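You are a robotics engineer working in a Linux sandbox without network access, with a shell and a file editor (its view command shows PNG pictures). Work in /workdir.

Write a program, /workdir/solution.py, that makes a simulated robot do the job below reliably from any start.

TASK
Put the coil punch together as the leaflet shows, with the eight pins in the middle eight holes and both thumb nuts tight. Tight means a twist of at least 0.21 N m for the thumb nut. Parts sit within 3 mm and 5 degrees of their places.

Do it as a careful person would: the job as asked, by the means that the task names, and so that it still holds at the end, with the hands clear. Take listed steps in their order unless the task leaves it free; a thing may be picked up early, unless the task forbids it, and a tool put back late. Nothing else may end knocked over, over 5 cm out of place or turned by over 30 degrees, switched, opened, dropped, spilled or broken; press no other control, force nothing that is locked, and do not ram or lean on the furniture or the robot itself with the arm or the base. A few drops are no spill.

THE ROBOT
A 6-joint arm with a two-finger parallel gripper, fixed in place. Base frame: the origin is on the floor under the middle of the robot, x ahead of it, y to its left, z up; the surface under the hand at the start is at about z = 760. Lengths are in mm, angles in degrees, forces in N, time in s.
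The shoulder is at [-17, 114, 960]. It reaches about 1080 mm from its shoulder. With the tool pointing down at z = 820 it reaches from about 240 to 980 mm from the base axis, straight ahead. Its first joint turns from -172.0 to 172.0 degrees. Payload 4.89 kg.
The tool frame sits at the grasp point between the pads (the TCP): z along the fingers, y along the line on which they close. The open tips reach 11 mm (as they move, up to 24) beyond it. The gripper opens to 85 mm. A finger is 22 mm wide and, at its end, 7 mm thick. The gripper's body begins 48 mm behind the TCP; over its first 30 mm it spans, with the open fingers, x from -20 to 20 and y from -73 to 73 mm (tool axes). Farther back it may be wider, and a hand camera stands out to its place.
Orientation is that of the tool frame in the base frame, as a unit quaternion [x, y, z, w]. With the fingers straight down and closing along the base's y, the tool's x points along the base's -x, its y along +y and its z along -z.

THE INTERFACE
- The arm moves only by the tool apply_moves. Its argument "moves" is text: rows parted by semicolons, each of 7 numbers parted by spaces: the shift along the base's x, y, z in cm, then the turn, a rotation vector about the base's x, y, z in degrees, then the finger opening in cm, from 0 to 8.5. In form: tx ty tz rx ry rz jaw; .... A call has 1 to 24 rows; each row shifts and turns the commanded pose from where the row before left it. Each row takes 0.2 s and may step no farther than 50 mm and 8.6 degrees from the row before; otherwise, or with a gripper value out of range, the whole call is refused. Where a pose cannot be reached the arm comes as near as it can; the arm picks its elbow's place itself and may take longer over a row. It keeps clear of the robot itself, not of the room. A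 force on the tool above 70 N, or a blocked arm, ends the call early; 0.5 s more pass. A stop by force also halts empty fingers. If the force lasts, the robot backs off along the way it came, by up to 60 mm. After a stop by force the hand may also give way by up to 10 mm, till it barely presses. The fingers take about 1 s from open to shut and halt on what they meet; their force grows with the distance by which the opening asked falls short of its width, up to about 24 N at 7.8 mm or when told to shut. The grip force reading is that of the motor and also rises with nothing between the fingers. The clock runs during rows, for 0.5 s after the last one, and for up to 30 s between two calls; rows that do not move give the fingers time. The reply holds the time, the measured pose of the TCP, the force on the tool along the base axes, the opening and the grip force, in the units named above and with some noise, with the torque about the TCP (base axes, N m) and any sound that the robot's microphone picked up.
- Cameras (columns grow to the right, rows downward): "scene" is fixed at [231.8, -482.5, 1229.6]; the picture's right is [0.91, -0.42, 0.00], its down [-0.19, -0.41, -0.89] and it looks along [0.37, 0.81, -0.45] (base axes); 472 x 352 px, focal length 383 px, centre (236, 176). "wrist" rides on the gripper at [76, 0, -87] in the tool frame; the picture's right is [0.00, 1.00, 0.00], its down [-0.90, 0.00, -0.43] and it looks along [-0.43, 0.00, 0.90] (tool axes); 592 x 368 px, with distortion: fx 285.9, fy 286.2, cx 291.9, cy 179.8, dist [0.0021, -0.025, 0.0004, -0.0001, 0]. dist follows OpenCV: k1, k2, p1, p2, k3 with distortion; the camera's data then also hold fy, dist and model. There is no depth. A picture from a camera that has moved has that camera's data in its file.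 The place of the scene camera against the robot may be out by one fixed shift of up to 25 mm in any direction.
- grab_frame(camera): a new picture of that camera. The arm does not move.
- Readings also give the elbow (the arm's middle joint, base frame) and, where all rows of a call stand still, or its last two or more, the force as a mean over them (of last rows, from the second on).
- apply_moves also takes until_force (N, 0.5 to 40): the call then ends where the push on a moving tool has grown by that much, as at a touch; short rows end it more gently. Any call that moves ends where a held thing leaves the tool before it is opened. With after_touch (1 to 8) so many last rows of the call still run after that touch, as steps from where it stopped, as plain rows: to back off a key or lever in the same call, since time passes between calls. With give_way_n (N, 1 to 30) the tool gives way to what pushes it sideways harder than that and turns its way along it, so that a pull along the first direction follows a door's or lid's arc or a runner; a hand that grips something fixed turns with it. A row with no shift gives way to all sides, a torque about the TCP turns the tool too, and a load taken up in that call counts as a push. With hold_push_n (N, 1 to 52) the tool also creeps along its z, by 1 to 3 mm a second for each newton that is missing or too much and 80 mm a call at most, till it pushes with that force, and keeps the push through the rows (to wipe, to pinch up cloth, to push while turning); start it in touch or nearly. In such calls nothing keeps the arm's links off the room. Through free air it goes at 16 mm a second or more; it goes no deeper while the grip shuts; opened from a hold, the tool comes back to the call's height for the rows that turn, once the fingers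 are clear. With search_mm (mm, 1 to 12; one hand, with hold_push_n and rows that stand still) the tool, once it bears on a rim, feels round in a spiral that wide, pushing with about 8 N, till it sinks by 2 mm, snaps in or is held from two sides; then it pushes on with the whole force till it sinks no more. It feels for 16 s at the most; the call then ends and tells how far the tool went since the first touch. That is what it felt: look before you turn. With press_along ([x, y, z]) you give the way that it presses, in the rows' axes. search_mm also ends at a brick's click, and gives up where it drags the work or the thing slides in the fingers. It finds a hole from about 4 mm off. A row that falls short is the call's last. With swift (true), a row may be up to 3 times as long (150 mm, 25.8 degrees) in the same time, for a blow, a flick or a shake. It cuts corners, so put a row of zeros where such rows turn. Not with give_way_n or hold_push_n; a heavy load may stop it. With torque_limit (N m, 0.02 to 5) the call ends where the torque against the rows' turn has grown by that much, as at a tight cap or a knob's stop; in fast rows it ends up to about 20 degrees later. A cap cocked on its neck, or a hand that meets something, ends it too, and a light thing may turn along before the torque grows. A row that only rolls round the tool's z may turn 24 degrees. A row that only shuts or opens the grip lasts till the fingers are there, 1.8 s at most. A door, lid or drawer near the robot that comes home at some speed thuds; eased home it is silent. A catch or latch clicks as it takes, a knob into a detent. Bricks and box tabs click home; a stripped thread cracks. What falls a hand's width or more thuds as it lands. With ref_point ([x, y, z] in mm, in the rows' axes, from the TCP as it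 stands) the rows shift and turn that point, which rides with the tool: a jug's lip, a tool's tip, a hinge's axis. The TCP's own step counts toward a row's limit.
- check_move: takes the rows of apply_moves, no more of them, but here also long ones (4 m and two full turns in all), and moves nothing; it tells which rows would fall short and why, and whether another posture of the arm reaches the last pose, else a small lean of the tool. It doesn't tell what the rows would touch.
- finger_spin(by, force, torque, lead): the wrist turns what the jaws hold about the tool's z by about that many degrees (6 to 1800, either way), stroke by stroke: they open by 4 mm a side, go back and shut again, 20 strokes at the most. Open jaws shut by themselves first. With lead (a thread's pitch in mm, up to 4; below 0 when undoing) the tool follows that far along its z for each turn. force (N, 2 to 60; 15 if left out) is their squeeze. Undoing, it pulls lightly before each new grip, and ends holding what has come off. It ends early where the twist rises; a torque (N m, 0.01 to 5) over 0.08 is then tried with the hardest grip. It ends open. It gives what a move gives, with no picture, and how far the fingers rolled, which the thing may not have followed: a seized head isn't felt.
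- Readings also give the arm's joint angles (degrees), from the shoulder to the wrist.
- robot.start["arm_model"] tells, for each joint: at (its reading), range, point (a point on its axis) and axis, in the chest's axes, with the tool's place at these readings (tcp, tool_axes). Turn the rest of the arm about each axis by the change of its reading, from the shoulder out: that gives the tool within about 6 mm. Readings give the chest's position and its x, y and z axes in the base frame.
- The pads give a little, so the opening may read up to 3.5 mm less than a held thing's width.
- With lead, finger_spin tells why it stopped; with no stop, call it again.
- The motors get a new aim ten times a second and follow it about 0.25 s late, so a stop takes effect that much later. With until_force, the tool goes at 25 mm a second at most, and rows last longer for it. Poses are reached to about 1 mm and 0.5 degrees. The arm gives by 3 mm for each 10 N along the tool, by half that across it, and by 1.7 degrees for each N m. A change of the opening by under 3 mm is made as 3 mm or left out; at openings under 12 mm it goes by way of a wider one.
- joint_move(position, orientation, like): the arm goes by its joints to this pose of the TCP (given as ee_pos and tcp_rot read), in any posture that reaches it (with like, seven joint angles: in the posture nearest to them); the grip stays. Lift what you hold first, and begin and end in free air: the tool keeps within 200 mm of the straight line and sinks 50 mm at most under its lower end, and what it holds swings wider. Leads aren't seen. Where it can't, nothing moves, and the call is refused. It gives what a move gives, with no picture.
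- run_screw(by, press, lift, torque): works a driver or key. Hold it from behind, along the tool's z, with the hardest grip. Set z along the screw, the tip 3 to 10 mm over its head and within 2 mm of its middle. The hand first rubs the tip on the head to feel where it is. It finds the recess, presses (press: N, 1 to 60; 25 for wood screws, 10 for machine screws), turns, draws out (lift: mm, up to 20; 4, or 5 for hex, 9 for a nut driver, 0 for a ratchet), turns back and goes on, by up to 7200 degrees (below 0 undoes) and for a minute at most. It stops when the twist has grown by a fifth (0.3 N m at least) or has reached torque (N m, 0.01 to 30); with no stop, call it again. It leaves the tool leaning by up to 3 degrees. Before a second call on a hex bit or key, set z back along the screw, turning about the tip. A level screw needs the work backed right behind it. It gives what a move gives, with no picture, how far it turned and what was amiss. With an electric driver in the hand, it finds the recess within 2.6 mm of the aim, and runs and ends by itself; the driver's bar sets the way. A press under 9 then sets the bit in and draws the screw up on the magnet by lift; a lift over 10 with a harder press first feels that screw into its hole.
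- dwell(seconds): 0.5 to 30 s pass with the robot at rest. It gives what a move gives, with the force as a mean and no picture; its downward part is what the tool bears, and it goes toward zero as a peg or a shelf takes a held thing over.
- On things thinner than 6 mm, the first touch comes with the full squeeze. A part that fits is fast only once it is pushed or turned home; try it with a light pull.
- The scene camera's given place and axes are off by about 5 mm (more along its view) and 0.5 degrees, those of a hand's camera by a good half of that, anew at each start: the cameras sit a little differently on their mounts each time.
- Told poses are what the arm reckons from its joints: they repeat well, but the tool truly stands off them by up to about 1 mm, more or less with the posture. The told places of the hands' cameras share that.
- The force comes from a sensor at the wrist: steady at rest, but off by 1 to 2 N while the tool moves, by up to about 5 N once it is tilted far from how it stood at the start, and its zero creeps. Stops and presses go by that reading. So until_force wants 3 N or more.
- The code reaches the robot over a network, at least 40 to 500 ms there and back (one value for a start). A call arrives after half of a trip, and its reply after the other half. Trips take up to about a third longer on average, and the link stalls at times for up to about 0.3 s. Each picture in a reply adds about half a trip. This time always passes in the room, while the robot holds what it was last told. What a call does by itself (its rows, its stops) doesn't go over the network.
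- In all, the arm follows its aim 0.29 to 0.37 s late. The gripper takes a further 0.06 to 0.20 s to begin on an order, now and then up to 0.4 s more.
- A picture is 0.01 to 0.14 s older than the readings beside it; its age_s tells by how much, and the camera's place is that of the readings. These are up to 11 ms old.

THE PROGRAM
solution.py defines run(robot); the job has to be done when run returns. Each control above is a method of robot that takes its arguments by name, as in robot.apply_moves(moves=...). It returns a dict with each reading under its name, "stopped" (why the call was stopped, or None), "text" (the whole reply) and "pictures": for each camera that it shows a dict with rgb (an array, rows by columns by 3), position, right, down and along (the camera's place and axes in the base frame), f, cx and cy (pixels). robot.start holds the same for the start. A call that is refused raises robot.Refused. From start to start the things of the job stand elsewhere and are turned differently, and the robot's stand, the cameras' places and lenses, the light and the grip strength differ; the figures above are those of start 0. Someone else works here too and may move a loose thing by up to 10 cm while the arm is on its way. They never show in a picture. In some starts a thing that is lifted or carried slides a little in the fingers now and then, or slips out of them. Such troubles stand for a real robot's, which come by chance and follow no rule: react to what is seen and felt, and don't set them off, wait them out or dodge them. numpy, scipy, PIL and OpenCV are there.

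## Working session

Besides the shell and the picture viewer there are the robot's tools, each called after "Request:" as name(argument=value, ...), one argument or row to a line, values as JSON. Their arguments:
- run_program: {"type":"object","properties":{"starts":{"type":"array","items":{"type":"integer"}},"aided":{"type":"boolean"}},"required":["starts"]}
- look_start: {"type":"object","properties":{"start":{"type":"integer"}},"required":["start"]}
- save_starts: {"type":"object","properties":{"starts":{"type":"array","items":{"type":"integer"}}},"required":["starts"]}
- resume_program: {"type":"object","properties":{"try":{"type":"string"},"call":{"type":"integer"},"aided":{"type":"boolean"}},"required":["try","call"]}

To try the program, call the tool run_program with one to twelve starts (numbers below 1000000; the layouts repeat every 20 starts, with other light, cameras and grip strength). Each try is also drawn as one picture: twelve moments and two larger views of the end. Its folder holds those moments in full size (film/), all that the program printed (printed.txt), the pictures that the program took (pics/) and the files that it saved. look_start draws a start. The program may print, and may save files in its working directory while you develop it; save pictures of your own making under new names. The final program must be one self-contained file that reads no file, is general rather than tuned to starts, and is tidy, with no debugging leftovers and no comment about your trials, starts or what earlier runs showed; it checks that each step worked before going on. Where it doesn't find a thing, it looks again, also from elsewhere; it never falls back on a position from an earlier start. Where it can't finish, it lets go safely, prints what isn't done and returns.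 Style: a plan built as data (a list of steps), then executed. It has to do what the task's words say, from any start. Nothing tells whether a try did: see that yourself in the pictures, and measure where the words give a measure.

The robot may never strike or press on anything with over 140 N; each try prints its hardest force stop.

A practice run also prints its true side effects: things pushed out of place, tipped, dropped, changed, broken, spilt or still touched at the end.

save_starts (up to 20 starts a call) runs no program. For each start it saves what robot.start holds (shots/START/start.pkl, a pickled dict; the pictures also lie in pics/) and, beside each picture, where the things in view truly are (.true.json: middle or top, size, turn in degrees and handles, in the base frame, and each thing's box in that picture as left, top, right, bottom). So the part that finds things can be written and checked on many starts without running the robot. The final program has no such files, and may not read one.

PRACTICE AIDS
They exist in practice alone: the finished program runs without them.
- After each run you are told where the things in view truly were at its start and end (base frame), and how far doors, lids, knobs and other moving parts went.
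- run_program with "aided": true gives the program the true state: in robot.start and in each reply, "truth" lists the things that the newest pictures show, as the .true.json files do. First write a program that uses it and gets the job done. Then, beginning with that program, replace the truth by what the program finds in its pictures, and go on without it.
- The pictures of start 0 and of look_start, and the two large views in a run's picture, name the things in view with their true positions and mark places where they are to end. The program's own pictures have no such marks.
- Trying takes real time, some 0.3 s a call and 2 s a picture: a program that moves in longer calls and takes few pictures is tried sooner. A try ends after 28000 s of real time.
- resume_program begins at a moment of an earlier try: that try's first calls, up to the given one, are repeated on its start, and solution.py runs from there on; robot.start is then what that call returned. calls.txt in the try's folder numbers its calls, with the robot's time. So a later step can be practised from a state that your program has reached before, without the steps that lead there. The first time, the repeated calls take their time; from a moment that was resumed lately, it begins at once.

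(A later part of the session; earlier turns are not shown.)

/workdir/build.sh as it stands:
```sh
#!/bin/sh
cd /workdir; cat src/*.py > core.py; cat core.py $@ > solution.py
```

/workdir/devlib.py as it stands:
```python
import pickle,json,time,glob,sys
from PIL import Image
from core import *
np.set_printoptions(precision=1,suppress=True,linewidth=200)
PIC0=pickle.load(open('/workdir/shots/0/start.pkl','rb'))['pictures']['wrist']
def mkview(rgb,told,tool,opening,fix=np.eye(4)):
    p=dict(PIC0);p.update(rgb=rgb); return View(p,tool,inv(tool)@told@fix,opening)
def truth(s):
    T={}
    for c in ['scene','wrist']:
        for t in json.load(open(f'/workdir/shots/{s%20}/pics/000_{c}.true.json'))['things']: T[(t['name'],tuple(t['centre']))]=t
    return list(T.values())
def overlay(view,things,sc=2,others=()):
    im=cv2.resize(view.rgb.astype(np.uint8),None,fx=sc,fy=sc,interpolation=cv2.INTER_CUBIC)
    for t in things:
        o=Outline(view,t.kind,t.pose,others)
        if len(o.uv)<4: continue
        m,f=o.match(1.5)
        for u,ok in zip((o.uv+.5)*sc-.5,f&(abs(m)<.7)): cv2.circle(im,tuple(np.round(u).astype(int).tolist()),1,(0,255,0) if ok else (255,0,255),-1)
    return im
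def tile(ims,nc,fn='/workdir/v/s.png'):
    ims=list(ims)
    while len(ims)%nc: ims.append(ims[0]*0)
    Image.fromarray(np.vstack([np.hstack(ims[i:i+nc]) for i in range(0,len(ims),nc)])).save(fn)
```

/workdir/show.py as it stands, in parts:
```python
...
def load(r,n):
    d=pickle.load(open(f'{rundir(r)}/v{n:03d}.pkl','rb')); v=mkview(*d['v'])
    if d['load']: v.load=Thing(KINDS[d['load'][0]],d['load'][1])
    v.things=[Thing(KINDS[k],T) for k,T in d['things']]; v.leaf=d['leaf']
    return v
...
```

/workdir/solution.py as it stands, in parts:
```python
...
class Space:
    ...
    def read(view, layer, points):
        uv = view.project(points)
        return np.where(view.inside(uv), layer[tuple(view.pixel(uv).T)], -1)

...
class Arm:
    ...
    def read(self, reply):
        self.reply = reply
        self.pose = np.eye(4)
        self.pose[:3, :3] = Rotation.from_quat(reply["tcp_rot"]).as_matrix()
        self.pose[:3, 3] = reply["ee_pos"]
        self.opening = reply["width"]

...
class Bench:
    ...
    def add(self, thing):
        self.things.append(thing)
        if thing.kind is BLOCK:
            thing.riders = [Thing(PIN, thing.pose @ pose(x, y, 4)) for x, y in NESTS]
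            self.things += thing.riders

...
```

```bash
cd /workdir && grep -n "guesses\|sweeps" src/c_view.py src/g_hand.py | head; sed -i 's/\btrials\b/guesses/g' src/c_view.py && sed -i 's/\btrials\b/sweeps/g' src/g_hand.py && ./build.sh && awk 'length>120' solution.py; python - <<'E'
import ast,re
s=open('/workdir/solution.py').read(); t=ast.parse(s)
names=set()
for n in ast.walk(t):
    if isinstance(n,(ast.FunctionDef,ast.ClassDef)): names.add(n.name)
    if isinstance(n,(ast.Import,ast.ImportFrom)):
        for a in n.names: names.add(a.asname or a.name)
for n in t.body:
    if isinstance(n,ast.Assign):
        for x in ast.walk(n):
            if isinstance(x,ast.Name) and isinstance(x.ctx,ast.Store): names.add(x.id)
print([n for n in names if len(re.findall(r'\b'+n+r'\b',s))<2])
for f in ast.walk(t):
    if isinstance(f,ast.FunctionDef):
        st={x.id for x in ast.walk(f) if isinstance(x,ast.Name) and isinstance(x.ctx,ast.Store)}
        ld={x.id for x in ast.walk(f) if isinstance(x,ast.Name) and isinstance(x.ctx,ast.Load)}
        un=(st|{a.arg for a in f.args.args})-ld-{'_','self'}
        if un: print(f.name,un)
E
sed -n '590,604p;636,660p' solution.py; md5sum solution.py
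```

```text
[]
survey {'step'}
        return T
    jacobians = [outline.jacobian(T, pivot) for outline in seen]
    gain = np.percentile(np.linalg.norm(np.vstack(jacobians), axis=1), 80, axis=0)
    step = np.minimum(1.5 / np.maximum(gain, 1e-3), 3.0)
    while np.prod(2 * np.ceil(np.asarray(ranges) / step) + 1) > 12000:
        step *= 1.1
    guesses = grid(*map(span, ranges, step)).astype(np.float32)
    score = 0
    for outline, J in zip(seen, jacobians):
        flat, uv = J.reshape(-1, 6).T.astype(np.float32), outline.uv.astype(np.float32)
        score += np.concatenate([outline.response(uv + (some @ flat).reshape(len(some), -1, 2)).sum(1)
                                 for some in np.array_split(guesses, len(guesses) // 500 + 1)])
    far = (guesses / np.maximum(ranges, 1e-3)) ** 2
    return nudged(T, guesses[np.argmax(score * (1 - 0.04 * far.sum(1)))], pivot)

    usable = [(view, seen) for view, seen in zip(views, rows) if seen.mean() > 0.4]
    if not usable:
        return Fit(T, 0.0, 0)
    best = np.r_[(T @ PIN.middle)[:3, 3], tilt_of(T), np.degrees(np.arctan2(T[1, 2], T[0, 2]))]
    dice = np.random.default_rng(0)
    for scale in 0.7 ** np.arange(10):
        guesses = best + np.vstack([np.zeros(5), dice.normal(size=(150, 5))]) * spread * scale
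        middle, (tilt, heading) = guesses[:, :3], np.radians(guesses[:, 3:].T)
        half = 25.5 * np.c_[np.sin(tilt) * np.cos(heading), np.sin(tilt) * np.sin(heading), np.cos(tilt)]
        scores = []
        for view, seen in usable:
            side = np.cross(half, middle - view.eye)
            side /= np.linalg.norm(side, axis=1, keepdims=True)
            marks = (middle - half, middle + half, middle + half + side)
            tip, head, edge = (view.project(mark)[:, None, None] for mark in marks)
            uv = tip + (head - tip) * along[seen, None, None] + (edge - head) * across[:, None]
            light = sample(view.colour("steel"), uv.reshape(len(guesses), -1, 2))
            wanted = gleam[seen].ravel() - gleam[seen].mean()
            scores.append(light @ wanted / len(wanted) / wanted.std() / np.hypot(light.std(1), 0.08))
        score = np.average(scores, 0, [seen.sum() for _, seen in usable])
        best = guesses[score.argmax()]
    found = pose(*best[:3], best[4]) @ turn(y=best[3]) @ inv(PIN.middle)
    return Fit(found, float(score.max()), 2 * sum(seen.sum() for _, seen in usable))


4a3d3af7a2a920a1facb9547b7e84f11  solution.py
```

Request:
run_program(
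  starts=[133,134,135,136,137,138,139,140,141,142],
)

```text
start 133: the program ran to its end; ended at 1618 s after 757 calls; force stops 0; side effects: none; picture: runs/060_start133/film.png
truly, at the start (base frame, mm): punch base middle [756.0, 210.0, 823.0], turned -89.0 degrees; chip tray middle [969.0, -19.0, 775.0], turned 73.0 degrees; paper stop middle [577.0, 186.0, 770.0], turned -7.0 degrees; stripper plate middle [613.0, 490.0, 777.0], turned -56.0 degrees; pin carrier middle [667.0, 526.0, 780.0], turned -56.0 degrees; pressure bar middle [721.0, 563.0, 784.0], turned -56.0 degrees; punch pin middle [741.0, 13.0, 790.0], turned -106.0 degrees; punch pin middle [733.0, -16.0, 790.0], turned -106.0 degrees; punch pin middle [724.0, -45.0, 790.0], turned -106.0 degrees; punch pin middle [716.0, -74.0, 790.0], turned -106.0 degrees; punch pin middle [775.0, 3.0, 790.0], turned -106.0 degrees; punch pin middle [767.0, -26.0, 790.0], turned -106.0 degrees; punch pin middle [759.0, -55.0, 790.0], turned -106.0 degrees; punch pin middle [750.0, -84.0, 790.0], turned -106.0 degrees; die spring middle [877.0, 232.0, 772.0], turned -75.0 degrees; die spring middle [659.0, 170.0, 772.0], turned 124.0 degrees
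truly, at the end (base frame, mm): punch base middle [756.0, 210.0, 823.0], turned -89.0 degrees; chip tray middle [730.0, 210.0, 783.0], turned -89.0 degrees; paper stop middle [723.0, 272.0, 810.0], turned -89.0 degrees; stripper plate middle [781.0, 210.0, 806.0], turned -89.0 degrees; pin carrier middle [781.0, 210.0, 840.0], turned -89.0 degrees; pressure bar middle [781.0, 210.0, 856.0], turned -89.0 degrees; punch pin middle [781.0, 254.0, 830.0], turned 51.0 degrees; punch pin middle [781.0, 229.0, 830.0], turned 51.0 degrees; punch pin middle [782.0, 178.0, 830.0], turned 11.0 degrees; punch pin middle [781.0, 241.0, 830.0], turned 91.0 degrees; punch pin middle [781.0, 216.0, 830.0], turned 91.0 degrees; punch pin middle [782.0, 191.0, 830.0], turned 91.0 degrees; punch pin middle [782.0, 165.0, 830.0], turned 11.0 degrees; die spring middle [779.0, 307.0, 821.0], turned -36.0 degrees; die spring middle [783.0, 112.0, 821.0], turned 112.0 degrees; thumb nut middle [779.0, 308.0, 874.0], turned -68.0 degrees
thumb nut 1 tight: the fingers did not get hold of the thumb nut
The coil punch is put together.

start 134: the program ran to its end; ended at 1797 s after 780 calls; force stops 0; side effects: none; picture: runs/060_start134/film.png
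truly, at the start (base frame, mm): punch base middle [833.0, 137.0, 823.0], turned -78.0 degrees; chip tray middle [917.0, -126.0, 775.0], turned -100.0 degrees; paper stop middle [672.0, 57.0, 770.0], turned -113.0 degrees; stripper plate middle [716.0, 445.0, 777.0], turned -92.0 degrees; pin carrier middle [781.0, 443.0, 780.0], turned -92.0 degrees; pressure bar middle [846.0, 440.0, 784.0], turned -92.0 degrees; punch pin middle [757.0, -78.0, 790.0], turned -91.0 degrees; punch pin middle [756.0, -108.0, 790.0], turned -91.0 degrees; punch pin middle [756.0, -138.0, 790.0], turned -91.0 degrees; punch pin middle [755.0, -168.0, 790.0], turned -91.0 degrees; punch pin middle [793.0, -78.0, 790.0], turned -91.0 degrees; punch pin middle [792.0, -108.0, 790.0], turned -91.0 degrees; punch pin middle [792.0, -138.0, 790.0], turned -91.0 degrees; punch pin middle [791.0, -168.0, 790.0], turned -91.0 degrees; die spring middle [669.0, 194.0, 772.0], turned -58.0 degrees; die spring middle [1055.0, -63.0, 772.0], turned 11.0 degrees
truly, at the end (base frame, mm): punch base middle [833.0, 137.0, 823.0], turned -78.0 degrees; chip tray middle [808.0, 132.0, 783.0], turned -78.0 degrees; paper stop middle [789.0, 192.0, 810.0], turned -77.0 degrees; stripper plate middle [858.0, 143.0, 806.0], turned -78.0 degrees; pin carrier middle [858.0, 143.0, 840.0], turned -78.0 degrees; pressure bar middle [858.0, 142.0, 856.0], turned -78.0 degrees; punch pin middle [856.0, 149.0, 830.0], turned 101.0 degrees; punch pin middle [867.0, 99.0, 830.0], turned 42.0 degrees; punch pin middle [849.0, 187.0, 830.0], turned 153.0 degrees; punch pin middle [854.0, 161.0, 830.0], turned 141.0 degrees; punch pin middle [859.0, 137.0, 830.0], turned 142.0 degrees; punch pin middle [865.0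, 112.0, 830.0], turned 37.0 degrees; die spring middle [838.0, 238.0, 821.0], turned -68.0 degrees; die spring middle [879.0, 46.0, 821.0], turned 93.0 degrees; thumb nut middle [837.0, 238.0, 874.0], turned -84.0 degrees; thumb nut middle [879.0, 47.0, 874.0], turned -98.0 degrees
pressure bar on the posts: the pressure bar is not seen in its place
The coil punch is put together.

start 135: the program ran to its end; ended at 1669 s after 810 calls; force stops 0; side effects: none; picture: runs/060_start135/film.png
truly, at the start (base frame, mm): punch base middle [738.0, 215.0, 823.0], turned -91.0 degrees; chip tray middle [905.0, 34.0, 775.0], turned -177.0 degrees; paper stop middle [612.0, -22.0, 770.0], turned -5.0 degrees; stripper plate middle [663.0, 511.0, 777.0], turned -90.0 degrees; pin carrier middle [728.0, 511.0, 780.0], turned -90.0 degrees; pressure bar middle [510.0, 529.0, 770.0], turned 108.0 degrees; punch pin middle [687.0, 10.0, 790.0], turned -78.0 degrees; punch pin middle [693.0, -19.0, 790.0], turned -78.0 degrees; punch pin middle [699.0, -49.0, 790.0], turned -78.0 degrees; punch pin middle [705.0, -78.0, 790.0], turned -78.0 degrees; punch pin middle [722.0, 17.0, 790.0], turned -78.0 degrees; punch pin middle [728.0, -12.0, 790.0], turned -78.0 degrees; punch pin middle [734.0, -41.0, 790.0], turned -78.0 degrees; punch pin middle [741.0, -71.0, 790.0], turned -78.0 degrees; die spring middle [467.0, -25.0, 772.0], turned -23.0 degrees; die spring middle [613.0, 333.0, 772.0], turned 9.0 degrees
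truly, at the end (base frame, mm): punch base middle [738.0, 215.0, 823.0], turned -91.0 degrees; chip tray middle [712.0, 215.0, 783.0], turned -91.0 degrees; paper stop middle [708.0, 278.0, 810.0], turned 89.0 degrees; stripper plate middle [763.0, 214.0, 806.0], turned -91.0 degrees; pin carrier middle [763.0, 214.0, 840.0], turned -91.0 degrees; pressure bar middle [764.0, 214.0, 856.0], turned 89.0 degrees; die spring middle [763.0, 116.0, 821.0], turned -15.0 degrees; die spring middle [765.0, 313.0, 821.0], turned 17.0 degrees; thumb nut middle [765.0, 312.0, 874.0], turned -70.0 degrees; thumb nut middle [762.0, 116.0, 874.0], turned 131.0 degrees; pin block middle [714.0, -30.0, 774.0], turned -78.0 degrees; leaflet middle [980.0, 355.0, 893.0], turned -96.0 degrees; purple notebook middle [781.0, -214.0, 771.0], turned -100.0 degrees; purple notebook middle [779.0, -226.0, 778.0], turned 80.0 degrees; purple notebook middle [779.0, -226.0, 764.0], turned 80.0 degrees; bar rest middle [728.0, 511.0, 767.0], turned -90.0 degrees
stripper plate on the posts: the stripper plate has slipped out of the fingers
pressure bar on the posts: the fingers did not get hold of the pressure bar
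thumb nut 1 tight: the thumb nut has slipped out of the fingers
thumb nut 2 tight: the thumb nut has slipped out of the fingers
The coil punch is put together.

start 136: the program ran to its end; ended at 1267 s after 594 calls; force stops 0; side effects: none; picture: runs/060_start136/film.png
truly, at the start (base frame, mm): punch base middle [621.0, 204.0, 823.0], turned 6.0 degrees; chip tray middle [944.0, -73.0, 775.0], turned 31.0 degrees; paper stop middle [591.0, -190.0, 770.0], turned 44.0 degrees; stripper plate middle [626.0, 420.0, 777.0], turned -90.0 degrees; pin carrier middle [691.0, 420.0, 780.0], turned -90.0 degrees; pressure bar middle [756.0, 420.0, 784.0], turned -90.0 degrees; punch pin middle [717.0, -68.0, 790.0], turned -116.0 degrees; punch pin middle [704.0, -95.0, 790.0], turned -116.0 degrees; punch pin middle [691.0, -122.0, 790.0], turned -116.0 degrees; punch pin middle [678.0, -150.0, 790.0], turned -116.0 degrees; punch pin middle [749.0, -84.0, 790.0], turned -116.0 degrees; punch pin middle [736.0, -111.0, 790.0], turned -116.0 degrees; punch pin middle [723.0, -138.0, 790.0], turned -116.0 degrees; punch pin middle [710.0, -165.0, 790.0], turned -116.0 degrees; die spring middle [617.0, -45.0, 772.0], turned 41.0 degrees; die spring middle [399.0, -84.0, 772.0], turned -156.0 degrees
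truly, at the end (base frame, mm): punch base middle [621.0, 204.0, 823.0], turned 6.0 degrees; chip tray middle [623.0, 178.0, 783.0], turned 6.0 degrees; paper stop middle [562.0, 165.0, 810.0], turned 6.0 degrees; stripper plate middle [617.0, 228.0, 806.0], turned 6.0 degrees; pin carrier middle [618.0, 229.0, 840.0], turned 6.0 degrees; pressure bar middle [617.0, 228.0, 856.0], turned -174.0 degrees; die spring middle [521.0, 218.0, 821.0], turned 74.0 degrees; thumb nut middle [520.0, 218.0, 874.0], turned -67.0 degrees; thumb nut middle [715.0, 239.0, 874.0], turned 163.0 degrees; leaflet middle [926.0, 312.0, 893.0], turned -93.0 degrees; bar rest middle [690.0, 420.0, 767.0], turned -90.0 degrees; pin block middle [714.0, -117.0, 774.0], turned -116.0 degrees
The coil punch is put together.

start 137: the program ran to its end; ended at 1510 s after 603 calls; force stops 0; side effects: none; picture: runs/060_start137/film.png
truly, at the start (base frame, mm): punch base middle [628.0, 295.0, 823.0], turned 124.0 degrees; chip tray middle [976.0, 52.0, 775.0], turned -88.0 degrees; paper stop middle [602.0, -90.0, 770.0], turned 78.0 degrees; stripper plate middle [583.0, 583.0, 777.0], turned -79.0 degrees; pin carrier middle [647.0, 595.0, 780.0], turned -79.0 degrees; pressure bar middle [711.0, 607.0, 784.0], turned -79.0 degrees; punch pin middle [676.0, 120.0, 790.0], turned -101.0 degrees; punch pin middle [671.0, 91.0, 790.0], turned -101.0 degrees; punch pin middle [665.0, 61.0, 790.0], turned -101.0 degrees; punch pin middle [660.0, 32.0, 790.0], turned -101.0 degrees; punch pin middle [712.0, 114.0, 790.0], turned -101.0 degrees; punch pin middle [706.0, 84.0, 790.0], turned -101.0 degrees; punch pin middle [701.0, 55.0, 790.0], turned -101.0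 degrees; punch pin middle [695.0, 25.0, 790.0], turned -101.0 degrees; die spring middle [504.0, 92.0, 772.0], turned 78.0 degrees; die spring middle [485.0, -29.0, 772.0], turned 124.0 degrees
truly, at the end (base frame, mm): punch base middle [575.0, 298.0, 823.0], turned 98.0 degrees; chip tray middle [601.0, 300.0, 783.0], turned 98.0 degrees; paper stop middle [615.0, 241.0, 810.0], turned 98.0 degrees; stripper plate middle [550.0, 294.0, 806.0], turned 97.0 degrees; pin carrier middle [550.0, 294.0, 840.0], turned 98.0 degrees; pressure bar middle [550.0, 295.0, 856.0], turned -82.0 degrees; die spring middle [563.0, 199.0, 821.0], turned 85.0 degrees; thumb nut middle [537.0, 392.0, 874.0], turned -128.0 degrees; thumb nut middle [563.0, 197.0, 874.0], turned -128.0 degrees; bar rest middle [647.0, 595.0, 767.0], turned -79.0 degrees; pin block middle [686.0, 73.0, 774.0], turned -101.0 degrees; leaflet middle [945.0, 434.0, 893.0], turned -91.0 degrees
The coil punch is put together.

start 138: the program ran to its end; ended at 1352 s after 675 calls; force stops 0; side effects: none; picture: runs/060_start138/film.png
truly, at the start (base frame, mm): punch base middle [550.0, 101.0, 823.0], turned -20.0 degrees; chip tray middle [910.0, -126.0, 775.0], turned 148.0 degrees; paper stop middle [757.0, -123.0, 770.0], turned -124.0 degrees; stripper plate middle [564.0, 449.0, 777.0], turned -108.0 degrees; pin carrier middle [626.0, 429.0, 780.0], turned -108.0 degrees; pressure bar middle [688.0, 409.0, 784.0], turned -108.0 degrees; punch pin middle [648.0, -47.0, 790.0], turned -113.0 degrees; punch pin middle [637.0, -75.0, 790.0], turned -113.0 degrees; punch pin middle [625.0, -102.0, 790.0], turned -113.0 degrees; punch pin middle [614.0, -130.0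, 790.0], turned -113.0 degrees; punch pin middle [682.0, -61.0, 790.0], turned -113.0 degrees; punch pin middle [670.0, -89.0, 790.0], turned -113.0 degrees; punch pin middle [658.0, -116.0, 790.0], turned -113.0 degrees; punch pin middle [647.0, -144.0, 790.0], turned -113.0 degrees; die spring middle [563.0, -61.0, 772.0], turned -124.0 degrees; die spring middle [440.0, -154.0, 772.0], turned 151.0 degrees
truly, at the end (base frame, mm): punch base middle [550.0, 101.0, 823.0], turned -20.0 degrees; chip tray middle [541.0, 77.0, 783.0], turned -20.0 degrees; paper stop middle [480.0, 92.0, 810.0], turned -20.0 degrees; stripper plate middle [559.0, 125.0, 806.0], turned -20.0 degrees; pin carrier middle [559.0, 125.0, 840.0], turned -21.0 degrees; pressure bar middle [559.0, 125.0, 856.0], turned 160.0 degrees; punch pin middle [552.0, 127.0, 830.0], turned 119.0 degrees; die spring middle [651.0, 90.0, 821.0], turned -134.0 degrees; die spring middle [467.0, 158.0, 821.0], turned -142.0 degrees; thumb nut middle [467.0, 159.0, 874.0], turned 107.0 degrees; thumb nut middle [650.0, 91.0, 874.0], turned -104.0 degrees; pin block middle [648.0, -96.0, 774.0], turned -113.0 degrees; leaflet middle [876.0, 235.0, 893.0], turned -91.0 degrees; bar rest middle [626.0, 429.0, 767.0], turned -108.0 degrees
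The coil punch is put together.

start 139: the program ran to its end; ended at 1429 s after 692 calls; force stops 0; side effects: none; picture: runs/060_start139/film.png
truly, at the start (base frame, mm): punch base middle [580.0, 357.0, 823.0], turned 177.0 degrees; chip tray middle [865.0, 62.0, 775.0], turned -110.0 degrees; paper stop middle [480.0, 224.0, 770.0], turned -7.0 degrees; stripper plate middle [590.0, 595.0, 777.0], turned -96.0 degrees; pin carrier middle [654.0, 588.0, 780.0], turned -96.0 degrees; pressure bar middle [719.0, 582.0, 784.0], turned -96.0 degrees; punch pin middle [683.0, 192.0, 790.0], turned -90.0 degrees; punch pin middle [683.0, 162.0, 790.0], turned -90.0 degrees; punch pin middle [683.0, 132.0, 790.0], turned -90.0 degrees; punch pin middle [683.0, 102.0, 790.0], turned -90.0 degrees; punch pin middle [719.0, 192.0, 790.0], turned -90.0 degrees; punch pin middle [719.0, 162.0, 790.0], turned -90.0 degrees; punch pin middle [719.0, 132.0, 790.0], turned -90.0 degrees; punch pin middle [719.0, 102.0, 790.0], turned -90.0 degrees; die spring middle [772.0, 264.0, 772.0], turned 55.0 degrees; die spring middle [623.0, 222.0, 772.0], turned 39.0 degrees
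truly, at the end (base frame, mm): punch base middle [501.0, 338.0, 823.0], turned -161.0 degrees; chip tray middle [494.0, 364.0, 783.0], turned -161.0 degrees; paper stop middle [550.0, 388.0, 810.0], turned 19.0 degrees; stripper plate middle [509.0, 315.0, 806.0], turned -161.0 degrees; pin carrier middle [509.0, 315.0, 840.0], turned -161.0 degrees; pressure bar middle [510.0, 315.0, 856.0], turned -161.0 degrees; die spring middle [416.0, 283.0, 821.0], turned 73.0 degrees; die spring middle [602.0, 347.0, 821.0], turned 77.0 degrees; thumb nut middle [602.0, 346.0, 874.0], turned -30.0 degrees; thumb nut middle [416.0, 283.0, 874.0], turned -82.0 degrees; pin block middle [701.0, 147.0, 774.0], turned -90.0 degrees; bar rest middle [655.0, 588.0, 767.0], turned -96.0 degrees
The coil punch is put together.

start 140: the program ran to its end; ended at 1425 s after 669 calls; force stops 0; side effects: none; picture: runs/060_start140/film.png
truly, at the start (base frame, mm): punch base middle [603.0, 352.0, 823.0], turned 41.0 degrees; chip tray middle [783.0, 71.0, 775.0], turned -87.0 degrees; paper stop middle [465.0, 135.0, 770.0], turned -8.0 degrees; stripper plate middle [566.0, 625.0, 777.0], turned -58.0 degrees; pin carrier middle [622.0, 659.0, 780.0], turned -58.0 degrees; pressure bar middle [677.0, 693.0, 784.0], turned -58.0 degrees; punch pin middle [620.0, 133.0, 790.0], turned -93.0 degrees; punch pin middle [619.0, 103.0, 790.0], turned -93.0 degrees; punch pin middle [617.0, 73.0, 790.0], turned -93.0 degrees; punch pin middle [615.0, 43.0, 790.0], turned -93.0 degrees; punch pin middle [656.0, 131.0, 790.0], turned -93.0 degrees; punch pin middle [655.0, 101.0, 790.0], turned -93.0 degrees; punch pin middle [653.0, 71.0, 790.0], turned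 -93.0 degrees; punch pin middle [651.0, 41.0, 790.0], turned -93.0 degrees; die spring middle [551.0, 112.0, 772.0], turned 6.0 degrees; die spring middle [439.0, 15.0, 772.0], turned -79.0 degrees
truly, at the end (base frame, mm): punch base middle [603.0, 352.0, 823.0], turned 41.0 degrees; chip tray middle [619.0, 332.0, 783.0], turned 41.0 degrees; paper stop middle [576.0, 287.0, 810.0], turned -139.0 degrees; stripper plate middle [587.0, 371.0, 806.0], turned 41.0 degrees; pin carrier middle [587.0, 371.0, 840.0], turned 41.0 degrees; pressure bar middle [586.0, 371.0, 856.0], turned 41.0 degrees; die spring middle [513.0, 307.0, 821.0], turned -32.0 degrees; thumb nut middle [512.0, 307.0, 874.0], turned -92.0 degrees; thumb nut middle [660.0, 435.0, 874.0], turned 33.0 degrees; leaflet middle [923.0, 404.0, 893.0], turned -93.0 degrees; bar rest middle [622.0, 659.0, 767.0], turned -58.0 degrees; pin block middle [636.0, 87.0, 774.0], turned -93.0 degrees
The coil punch is put together.

start 141: the program ran to its end; ended at 1488 s after 736 calls; force stops 0; side effects: none; picture: runs/060_start141/film.png
truly, at the start (base frame, mm): punch base middle [700.0, 161.0, 823.0], turned -90.0 degrees; chip tray middle [1010.0, -80.0, 775.0], turned 37.0 degrees; paper stop middle [484.0, -203.0, 770.0], turned -69.0 degrees; stripper plate middle [598.0, 491.0, 777.0], turned -80.0 degrees; pin carrier middle [662.0, 503.0, 780.0], turned -80.0 degrees; pressure bar middle [814.0, 421.0, 770.0], turned 85.0 degrees; punch pin middle [724.0, -115.0, 790.0], turned -85.0 degrees; punch pin middle [757.0, -82.0, 790.0], turned -85.0 degrees; punch pin middle [759.0, -111.0, 790.0], turned -85.0 degrees; die spring middle [595.0, 200.0,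 772.0], turned -130.0 degrees; die spring middle [538.0, 204.0, 772.0], turned -106.0 degrees; thumb nut middle [640.0, -8.0, 767.0], turned -120.0 degrees; thumb nut middle [585.0, -82.0, 767.0], turned -82.0 degrees
truly, at the end (base frame, mm): punch base middle [700.0, 161.0, 823.0], turned -90.0 degrees; chip tray middle [673.0, 162.0, 783.0], turned -90.0 degrees; paper stop middle [668.0, 224.0, 810.0], turned -91.0 degrees; stripper plate middle [725.0, 161.0, 806.0], turned -90.0 degrees; pin carrier middle [724.0, 161.0, 840.0], turned -90.0 degrees; pressure bar middle [725.0, 161.0, 856.0], turned 89.0 degrees; thumb nut middle [726.0, 259.0, 874.0], turned -177.0 degrees; thumb nut middle [724.0, 63.0, 874.0], turned -113.0 degrees; pin block middle [737.0, -68.0, 774.0], turned -85.0 degrees; leaflet middle [956.0, 337.0, 893.0], turned -88.0 degrees; purple notebook middle [781.0, -264.0, 771.0], turned -100.0 degrees; purple notebook middle [779.0, -276.0, 778.0], turned 80.0 degrees; purple notebook middle [779.0, -276.0, 764.0], turned 80.0 degrees
paper stop on the dowels: the paper stop has slipped out of the fingers
The coil punch is put together.

start 142: the program ran to its end; ended at 1760 s after 777 calls; force stops 0; side effects: none; picture: runs/060_start142/film.png
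truly, at the start (base frame, mm): punch base middle [728.0, 342.0, 823.0], turned -94.0 degrees; chip tray middle [846.0, 74.0, 775.0], turned -166.0 degrees; paper stop middle [493.0, -7.0, 770.0], turned -27.0 degrees; stripper plate middle [603.0, 684.0, 777.0], turned -122.0 degrees; pin carrier middle [658.0, 650.0, 780.0], turned -122.0 degrees; pressure bar middle [713.0, 616.0, 784.0], turned -122.0 degrees; punch pin middle [655.0, 146.0, 790.0], turned -89.0 degrees; punch pin middle [656.0, 116.0, 790.0], turned -89.0 degrees; punch pin middle [656.0, 86.0, 790.0], turned -89.0 degrees; punch pin middle [656.0, 56.0, 790.0], turned -89.0 degrees; punch pin middle [691.0, 146.0, 790.0], turned -89.0 degrees; punch pin middle [692.0, 116.0, 790.0], turned -89.0 degrees; punch pin middle [692.0, 86.0, 790.0], turned -89.0 degrees; punch pin middle [692.0, 56.0, 790.0], turned -89.0 degrees; die spring middle [568.0, 464.0, 772.0], turned 25.0 degrees; die spring middle [598.0, 379.0, 772.0], turned 83.0 degrees
truly, at the end (base frame, mm): punch base middle [728.0, 342.0, 823.0], turned -94.0 degrees; chip tray middle [701.0, 344.0, 783.0], turned -94.0 degrees; paper stop middle [700.0, 407.0, 810.0], turned -94.0 degrees; stripper plate middle [752.0, 341.0, 806.0], turned -94.0 degrees; pin carrier middle [752.0, 341.0, 840.0], turned -94.0 degrees; pressure bar middle [752.0, 340.0, 856.0], turned -94.0 degrees; punch pin middle [751.0, 323.0, 830.0], turned 86.0 degrees; punch pin middle [749.0, 297.0, 830.0], turned 6.0 degrees; die spring middle [760.0, 438.0, 821.0], turned 6.0 degrees; die spring middle [746.0, 243.0, 821.0], turned 94.0 degrees; thumb nut middle [746.0, 243.0, 874.0], turned -46.0 degrees; thumb nut middle [759.0, 438.0, 874.0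], turned -75.0 degrees; pin block middle [674.0, 101.0, 774.0], turned -89.0 degrees; leaflet middle [970.0, 473.0, 893.0], turned -99.0 degrees; purple notebook middle [781.0, -114.0, 771.0], turned -100.0 degrees; purple notebook middle [779.0, -126.0, 778.0], turned 80.0 degrees
thumb nut 1 tight: the thumb nut has slipped out of the fingers
thumb nut 1 tight: the thumb nut has slipped out of the fingers
The coil punch is put together.
```

```bash
cd /workdir && ls runs/060_start135 runs/060_start135/film && ls runs/060_start135/pics | tail -5 && tail -12 runs/060_start135/calls.txt | cut -c1-220 && cat runs/060_start135/printed.txt; md5sum solution.py
```

```text
runs/060_start135:
calls.txt
film
film.png
pics
printed.txt
solution.py

runs/060_start135/film:
00_0s.png
01_37s.png
02_109s.png
03_161s.png
04_225s.png
05_351s.png
06_537s.png
07_737s.png
08_907s.png
09_1086s.png
10_1433s.png
11_1669s.png
849_wrist.png
852_wrist.json
852_wrist.png
868_wrist.json
868_wrist.png
799 1473.7 s apply_moves
800 1474.6 s apply_moves
801 1476.1 s apply_moves
802 1539.1 s finger_spin
803 1604.0 s finger_spin
804 1640.7 s finger_spin
805 1653.2 s finger_spin
806 1665.5 s finger_spin
807 1666.8 s apply_moves
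808 1668.5 s apply_moves
809 1668.5 s grab_frame
810 1669.4 s apply_moves
stripper plate on the posts: the stripper plate has slipped out of the fingers
pressure bar on the posts: the fingers did not get hold of the pressure bar
thumb nut 1 tight: the thumb nut has slipped out of the fingers
thumb nut 2 tight: the thumb nut has slipped out of the fingers
The coil punch is put together.
4a3d3af7a2a920a1facb9547b7e84f11  solution.py
```

```bash
cd /workdir && cat > t_end.py <<'E'
# for every try of a run: the picture taken right after the eighth pin, and the last picture
import glob,json,sys,re
from devlib import *
ims=[]
for d in sorted(glob.glob(f'runs/{sys.argv[1]}_*')):
    fs=sorted(glob.glob(d+'/pics/*_wrist.png'),key=lambda f:int(f.split('/')[-1].split('_')[0]))
    js=[json.load(open(f[:-3]+'json')) for f in fs]
    P=np.array([j['position'] for j in js])
    print(d,len(fs),' '.join('%d'%(z-760) for z in P[-22:,2]))
E
python t_end.py 060; cat runs/060_start135/pics/868_wrist.json | head -c 600
```

```text
runs/060_start133 88 269 228 252 268 203 269 273 182 445 446 445 255 255 255 182 263 247 292 183 263 248 292
runs/060_start134 101 445 445 255 256 255 440 441 440 251 251 251 257 264 273 183 263 246 292 182 263 247 295
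runs/060_start135 104 182 446 446 446 257 256 257 183 263 247 287 183 446 446 446 256 256 256 183 263 247 292
runs/060_start136 72 252 268 227 252 269 227 252 270 227 252 269 202 269 278 184 264 249 294 183 264 247 292
runs/060_start137 76 252 270 228 253 269 227 251 269 228 252 269 203 270 274 183 263 247 294 183 263 247 296
runs/060_start138 75 251 269 228 252 269 227 252 269 227 252 269 202 268 273 183 263 247 292 183 264 248 294
runs/060_start139 87 252 269 228 252 269 228 252 269 227 252 269 202 268 273 183 263 247 288 183 263 247 293
runs/060_start140 75 250 268 228 252 270 228 251 268 232 217 217 188 268 274 184 263 247 290 183 262 247 292
runs/060_start141 86 252 269 226 251 269 227 250 270 227 251 269 188 268 275 183 262 247 294 183 262 247 291
runs/060_start142 92 447 257 256 257 184 446 446 446 256 256 256 183 263 247 295 203 136 136 182 262 246 288
{"position": [695.8, 150.4, 1052.6], "right": [0.4603, 0.8878, -0.005], "down": [0.8089, -0.417, 0.4144], "along": [0.3658, -0.1949, -0.9101], "f": 285.9, "cx": 291.9, "cy": 179.8, "fy": 286.2, "dist": [0.0021, -0.025, 0.0004, -0.0001, 0], "model": "radial", "age_s": 0.051}
```

```bash
cd /workdir && cat > t_end.py <<'E'
import glob,json,sys,re
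from devlib import *
A=[];B=[]
for d in sorted(glob.glob(f'runs/{sys.argv[1]}_*')):
    fs=sorted(glob.glob(d+'/pics/*_wrist.png'),key=lambda f:int(f.split('/')[-1].split('_')[0]))
    z=np.array([json.load(open(f[:-3]+'json'))['position'][2] for f in fs])-760
    k=[i for i in range(2,len(z)) if abs(z[i]-269)<3 and abs(z[i-1]-252)<3 and abs(z[i-2]-227.5)<3]
    print(d,len(k))
    for L,f in ((A,fs[k[-1]]),(B,fs[-1])):
        im=np.array(Image.open(f).convert('RGB'))[:330,96:496].copy(); cv2.putText(im,d[-3:],(4,18),0,.6,(255,0,0),2); L.append(im)
tile(A[:5]+B[:5]+A[5:]+B[5:],5)
E
python t_end.py 060
```

```text
runs/060_start133 8
runs/060_start134 8
runs/060_start135 7
runs/060_start136 8
runs/060_start137 8
runs/060_start138 8
runs/060_start139 8
runs/060_start140 8
runs/060_start141 7
runs/060_start142 8
```

View /workdir/v/s.png

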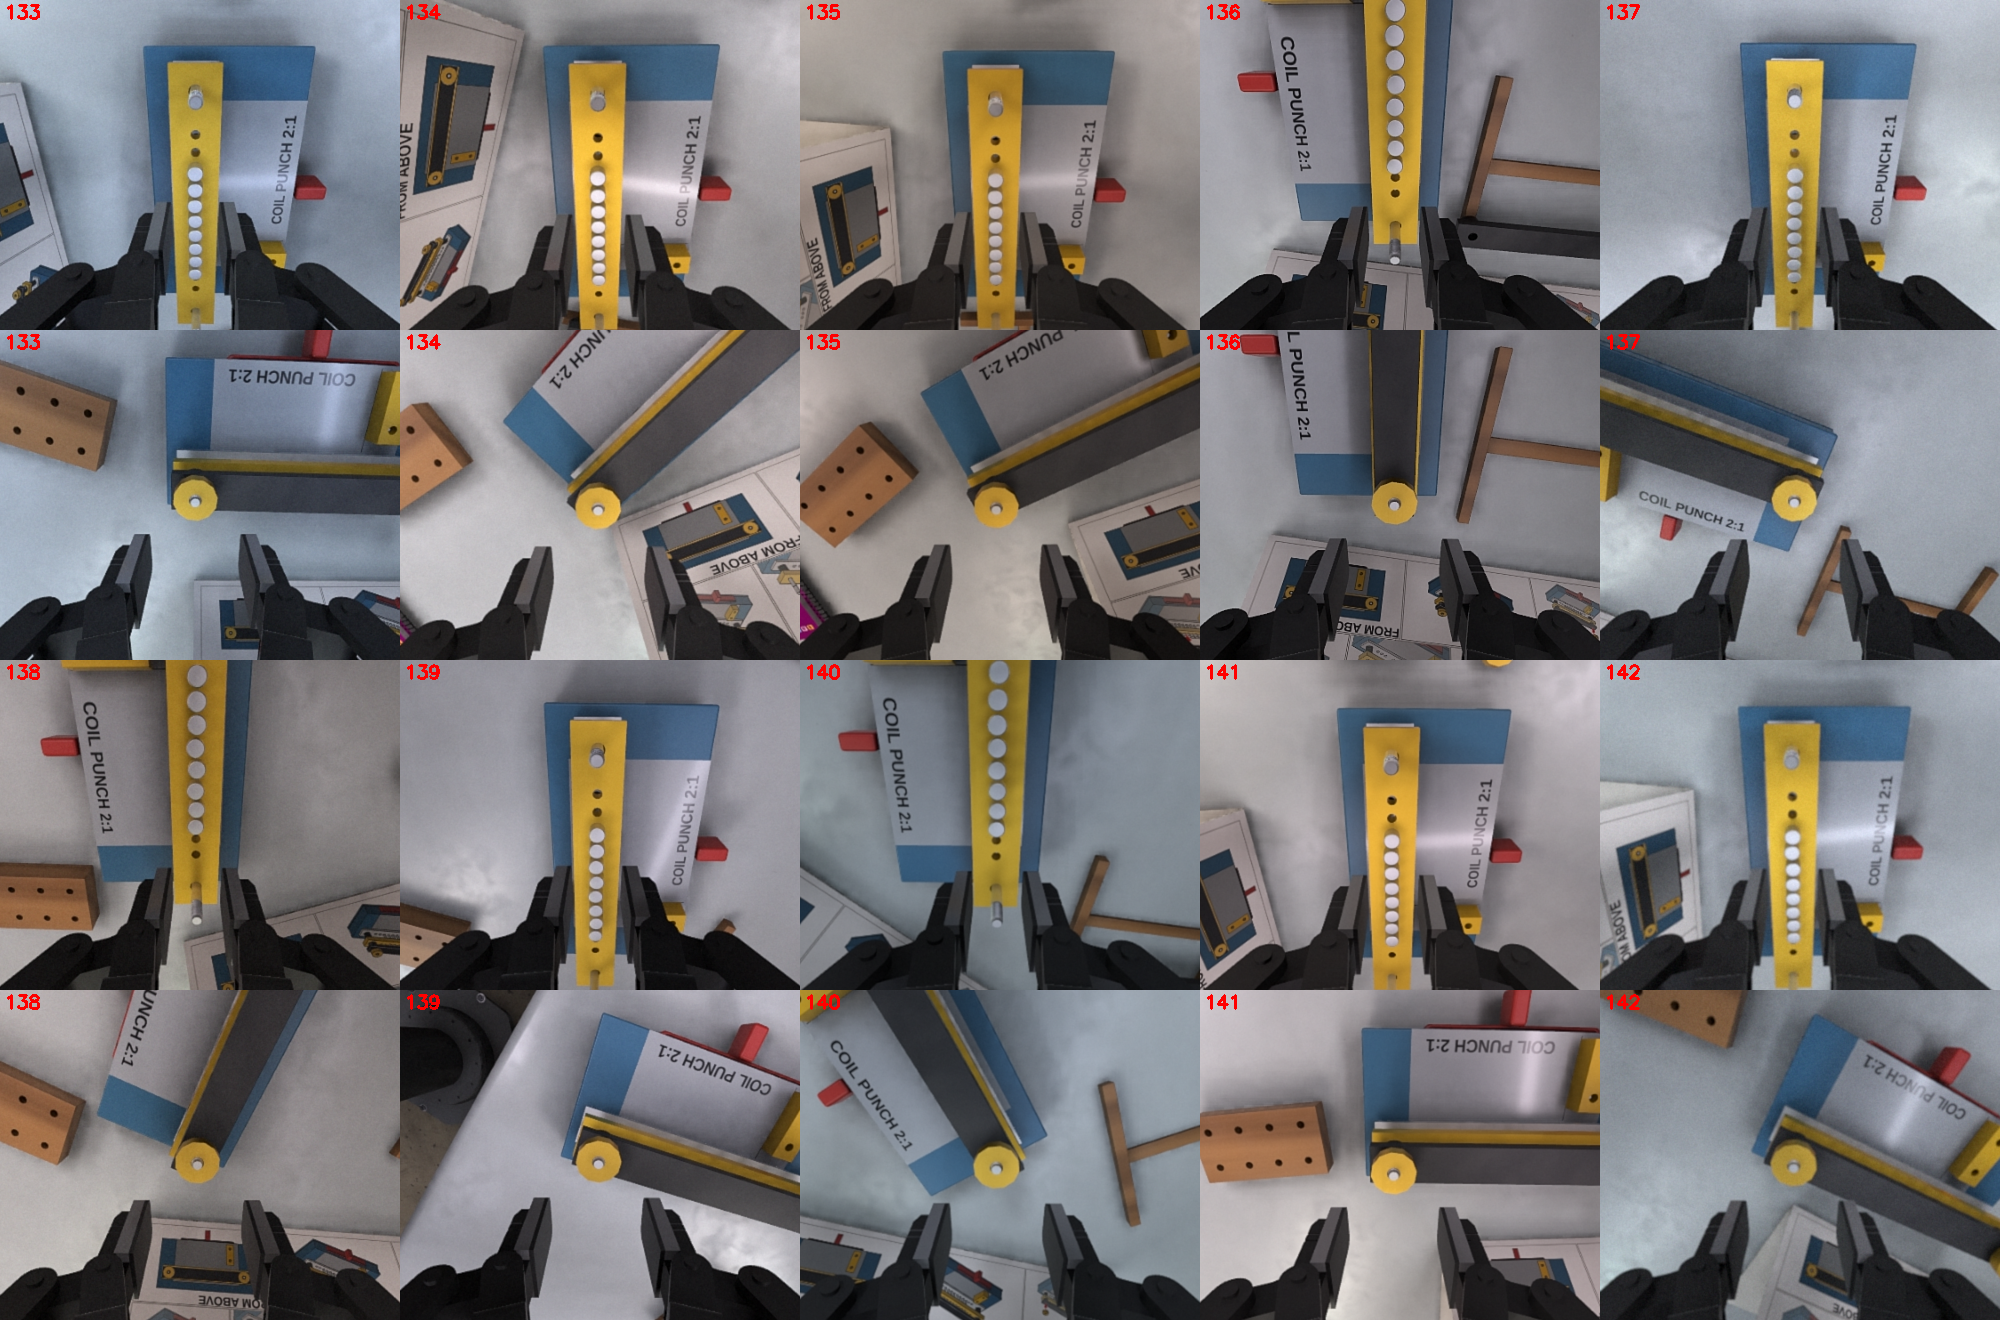

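```bash
cd /workdir && cp solution.py final_060.py && python - <<'E'
import glob,json
from devlib import *
d='runs/060_start134'
fs=sorted(glob.glob(d+'/pics/*_wrist.png'),key=lambda f:int(f.split('/')[-1].split('_')[0]))
ims=[]
for f in fs[-28:-8]:
    im=cv2.resize(np.array(Image.open(f).convert('RGB')),None,fx=.66,fy=.66,interpolation=cv2.INTER_AREA); cv2.putText(im,f.split('/')[-1][:4],(4,18),0,.6,(255,0,0),2); ims.append(im)
tile(ims,5)
E
```

```text
(no output)
```

View /workdir/v/s.png

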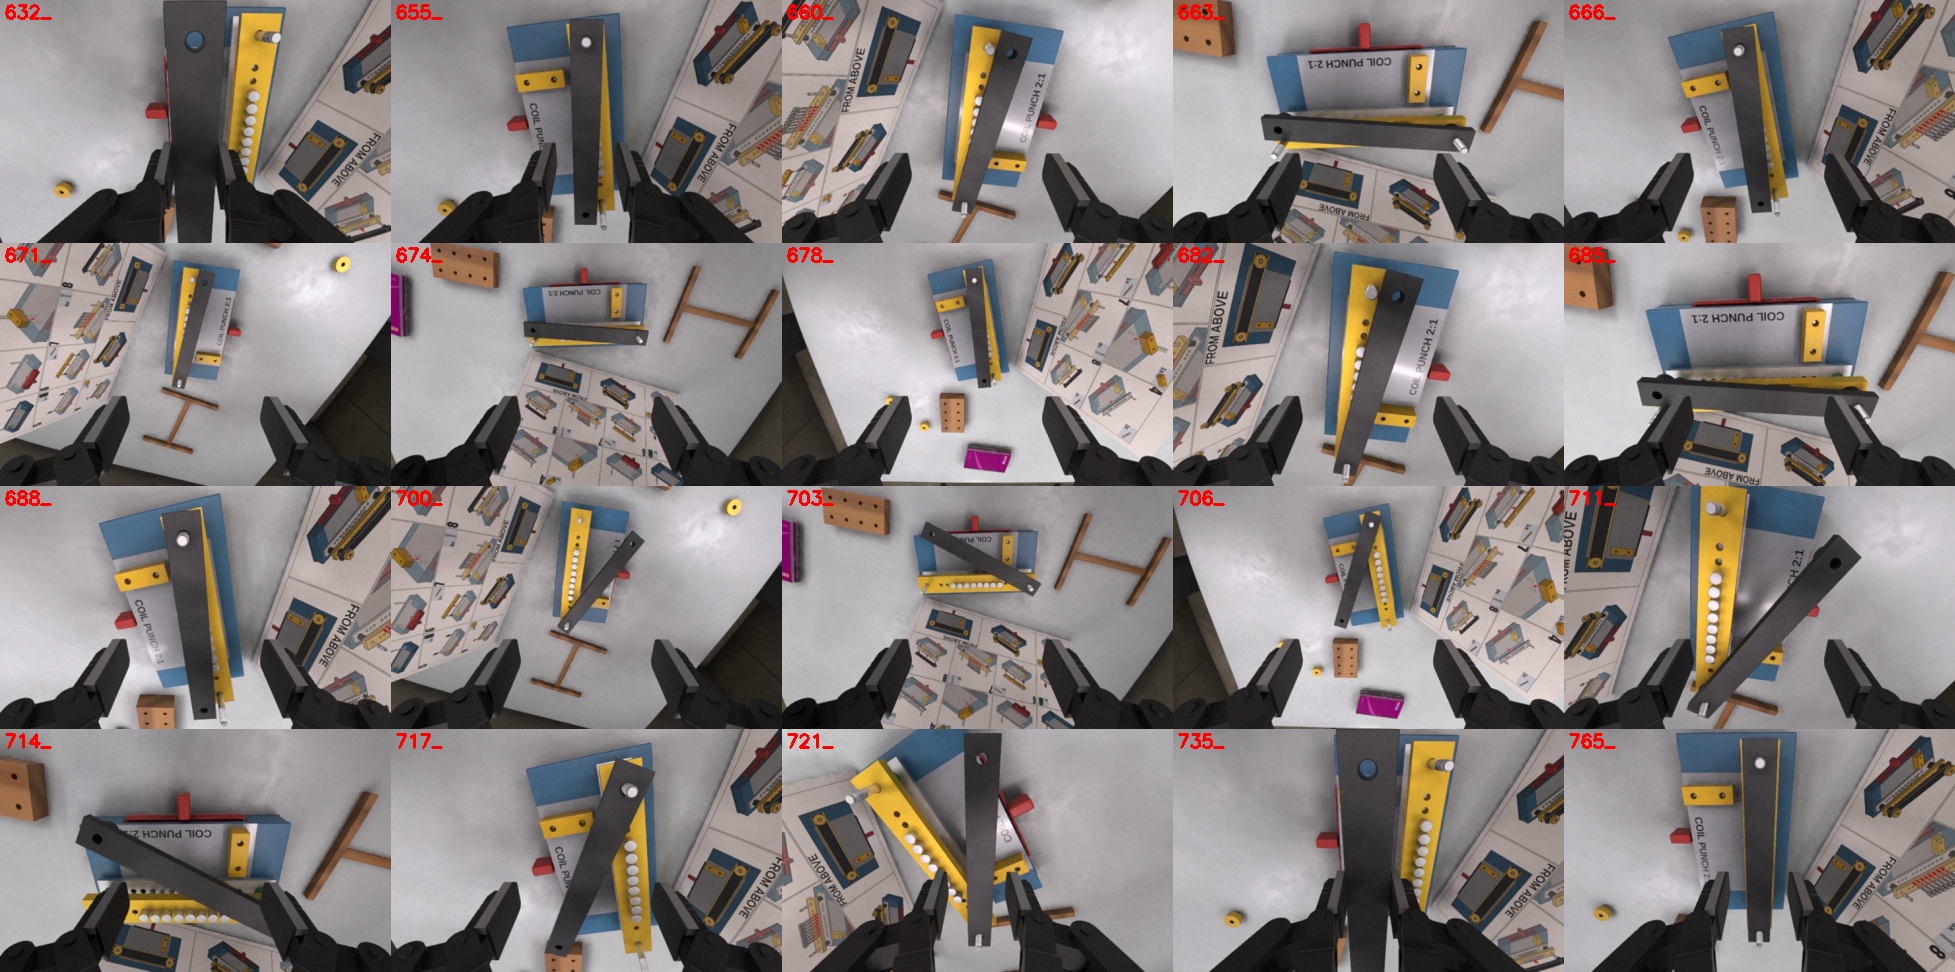

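```bash
cd /workdir && python - <<'E'
import json,numpy as np,glob
d='runs/060_start134'
fs=sorted(glob.glob(d+'/pics/*_wrist.json'),key=lambda f:int(f.split('/')[-1].split('_')[0]))
for f in fs[-32:-7]:
    j=json.load(open(f)); r=j['right']; print(f.split('/')[-1][:4],j['position'],round(np.degrees(np.arctan2(r[1],r[0])),2),np.round(r[2],3),j['along'][2])
E
grep -n "grab_frame" runs/060_start134/calls.txt | tail -29 | head -4; awk '$1>=560 && $1<=600' runs/060_start134/calls.txt | tr '\n' ';'
```

```text
596_ [687.8, -127.6, 987.5] 59.02 0.002 -0.9028
606_ [914.2, 26.6, 1012.1] -168.18 -0.0 -0.9037
615_ [883.7, 22.6, 1029.8] -168.21 0.004 -0.9059
620_ [841.2, 339.1, 961.9] 177.99 0.002 -0.9018
632_ [781.2, 229.7, 1028.6] 12.36 -0.001 -0.9035
655_ [838.4, 235.9, 1037.9] 6.09 -0.01 -0.9285
660_ [894.0, 37.2, 1046.1] -159.9 0.001 -0.9034
663_ [745.3, 122.5, 1045.8] 99.95 -0.003 -0.9031
666_ [854.0, 253.7, 1045.6] 0.3 -0.003 -0.9018
671_ [878.6, 35.3, 1205.1] -159.9 -0.002 -0.9018
674_ [745.5, 122.5, 1205.4] 100.31 -0.003 -0.9026
678_ [839.8, 250.3, 1205.7] 0.28 0.001 -0.9006
682_ [885.3, 36.0, 1015.9] -159.96 0.002 -0.9014
685_ [736.4, 121.3, 1016.0] 100.15 -0.002 -0.9011
688_ [845.1, 252.2, 1015.5] 0.23 -0.0 -0.9016
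700_ [870.1, 35.7, 1200.9] -159.38 -0.01 -0.9025
703_ [738.6, 123.2, 1201.1] 100.48 -0.008 -0.9035
706_ [832.4, 250.6, 1200.6] 0.81 -0.005 -0.9029
711_ [849.2, 40.7, 1011.3] -158.61 -0.007 -0.9028
714_ [700.9, 123.2, 1011.3] 101.5 -0.007 -0.9036
717_ [807.6, 255.7, 1011.4] 1.51 -0.009 -0.9028
721_ [773.9, 40.5, 1017.3] 163.3 -0.045 -0.8673
735_ [783.2, 229.4, 1024.7] 12.56 -0.003 -0.9032
765_ [835.4, 242.4, 1033.1] 12.11 -0.002 -0.8958
769_ [527.9, -59.0, 943.3] 69.86 0.001 -0.9004
568:568 953.6 s grab_frame
580:580 974.4 s grab_frame
602:602 1018.8 s grab_frame
607:607 1028.8 s grab_frame
560 942.2 s apply_moves;561 944.2 s apply_moves;562 946.0 s apply_moves;563 947.8 s apply_moves;564 948.0 s grab_frame;565 948.5 s check_move;566 951.7 s apply_moves;567 953.5 s apply_moves;568 953.6 s grab_frame;569 954.9 s apply_moves;570 956.3 s apply_moves;571 957.7 s apply_moves;572 960.7 s apply_moves;573 962.3 s apply_moves;574 964.3 s apply_moves;575 966.3 s apply_moves;576 967.3 s apply_moves;577 967.6 s check_move;578 973.2 s apply_moves;579 974.2 s apply_moves;580 974.4 s grab_frame;581 975.7 s apply_moves;582 976.7 s apply_moves;583 978.1 s apply_moves;584 979.5 s apply_moves;585 981.0 s apply_moves;586 983.6 s apply_moves;587 984.7 s dwell;588 985.8 s dwell;589 987.0 s dwell;590 988.1 s dwell;591 989.9 s apply_moves;592 1001.7 s apply_moves;593 1002.8 s dwell;594 1004.0 s dwell;595 1005.1 s dwell;596 1006.2 s dwell;597 1007.5 s apply_moves;598 1013.6 s apply_moves;599 1015.1 s apply_moves;600 1016.9 s apply_moves;
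```

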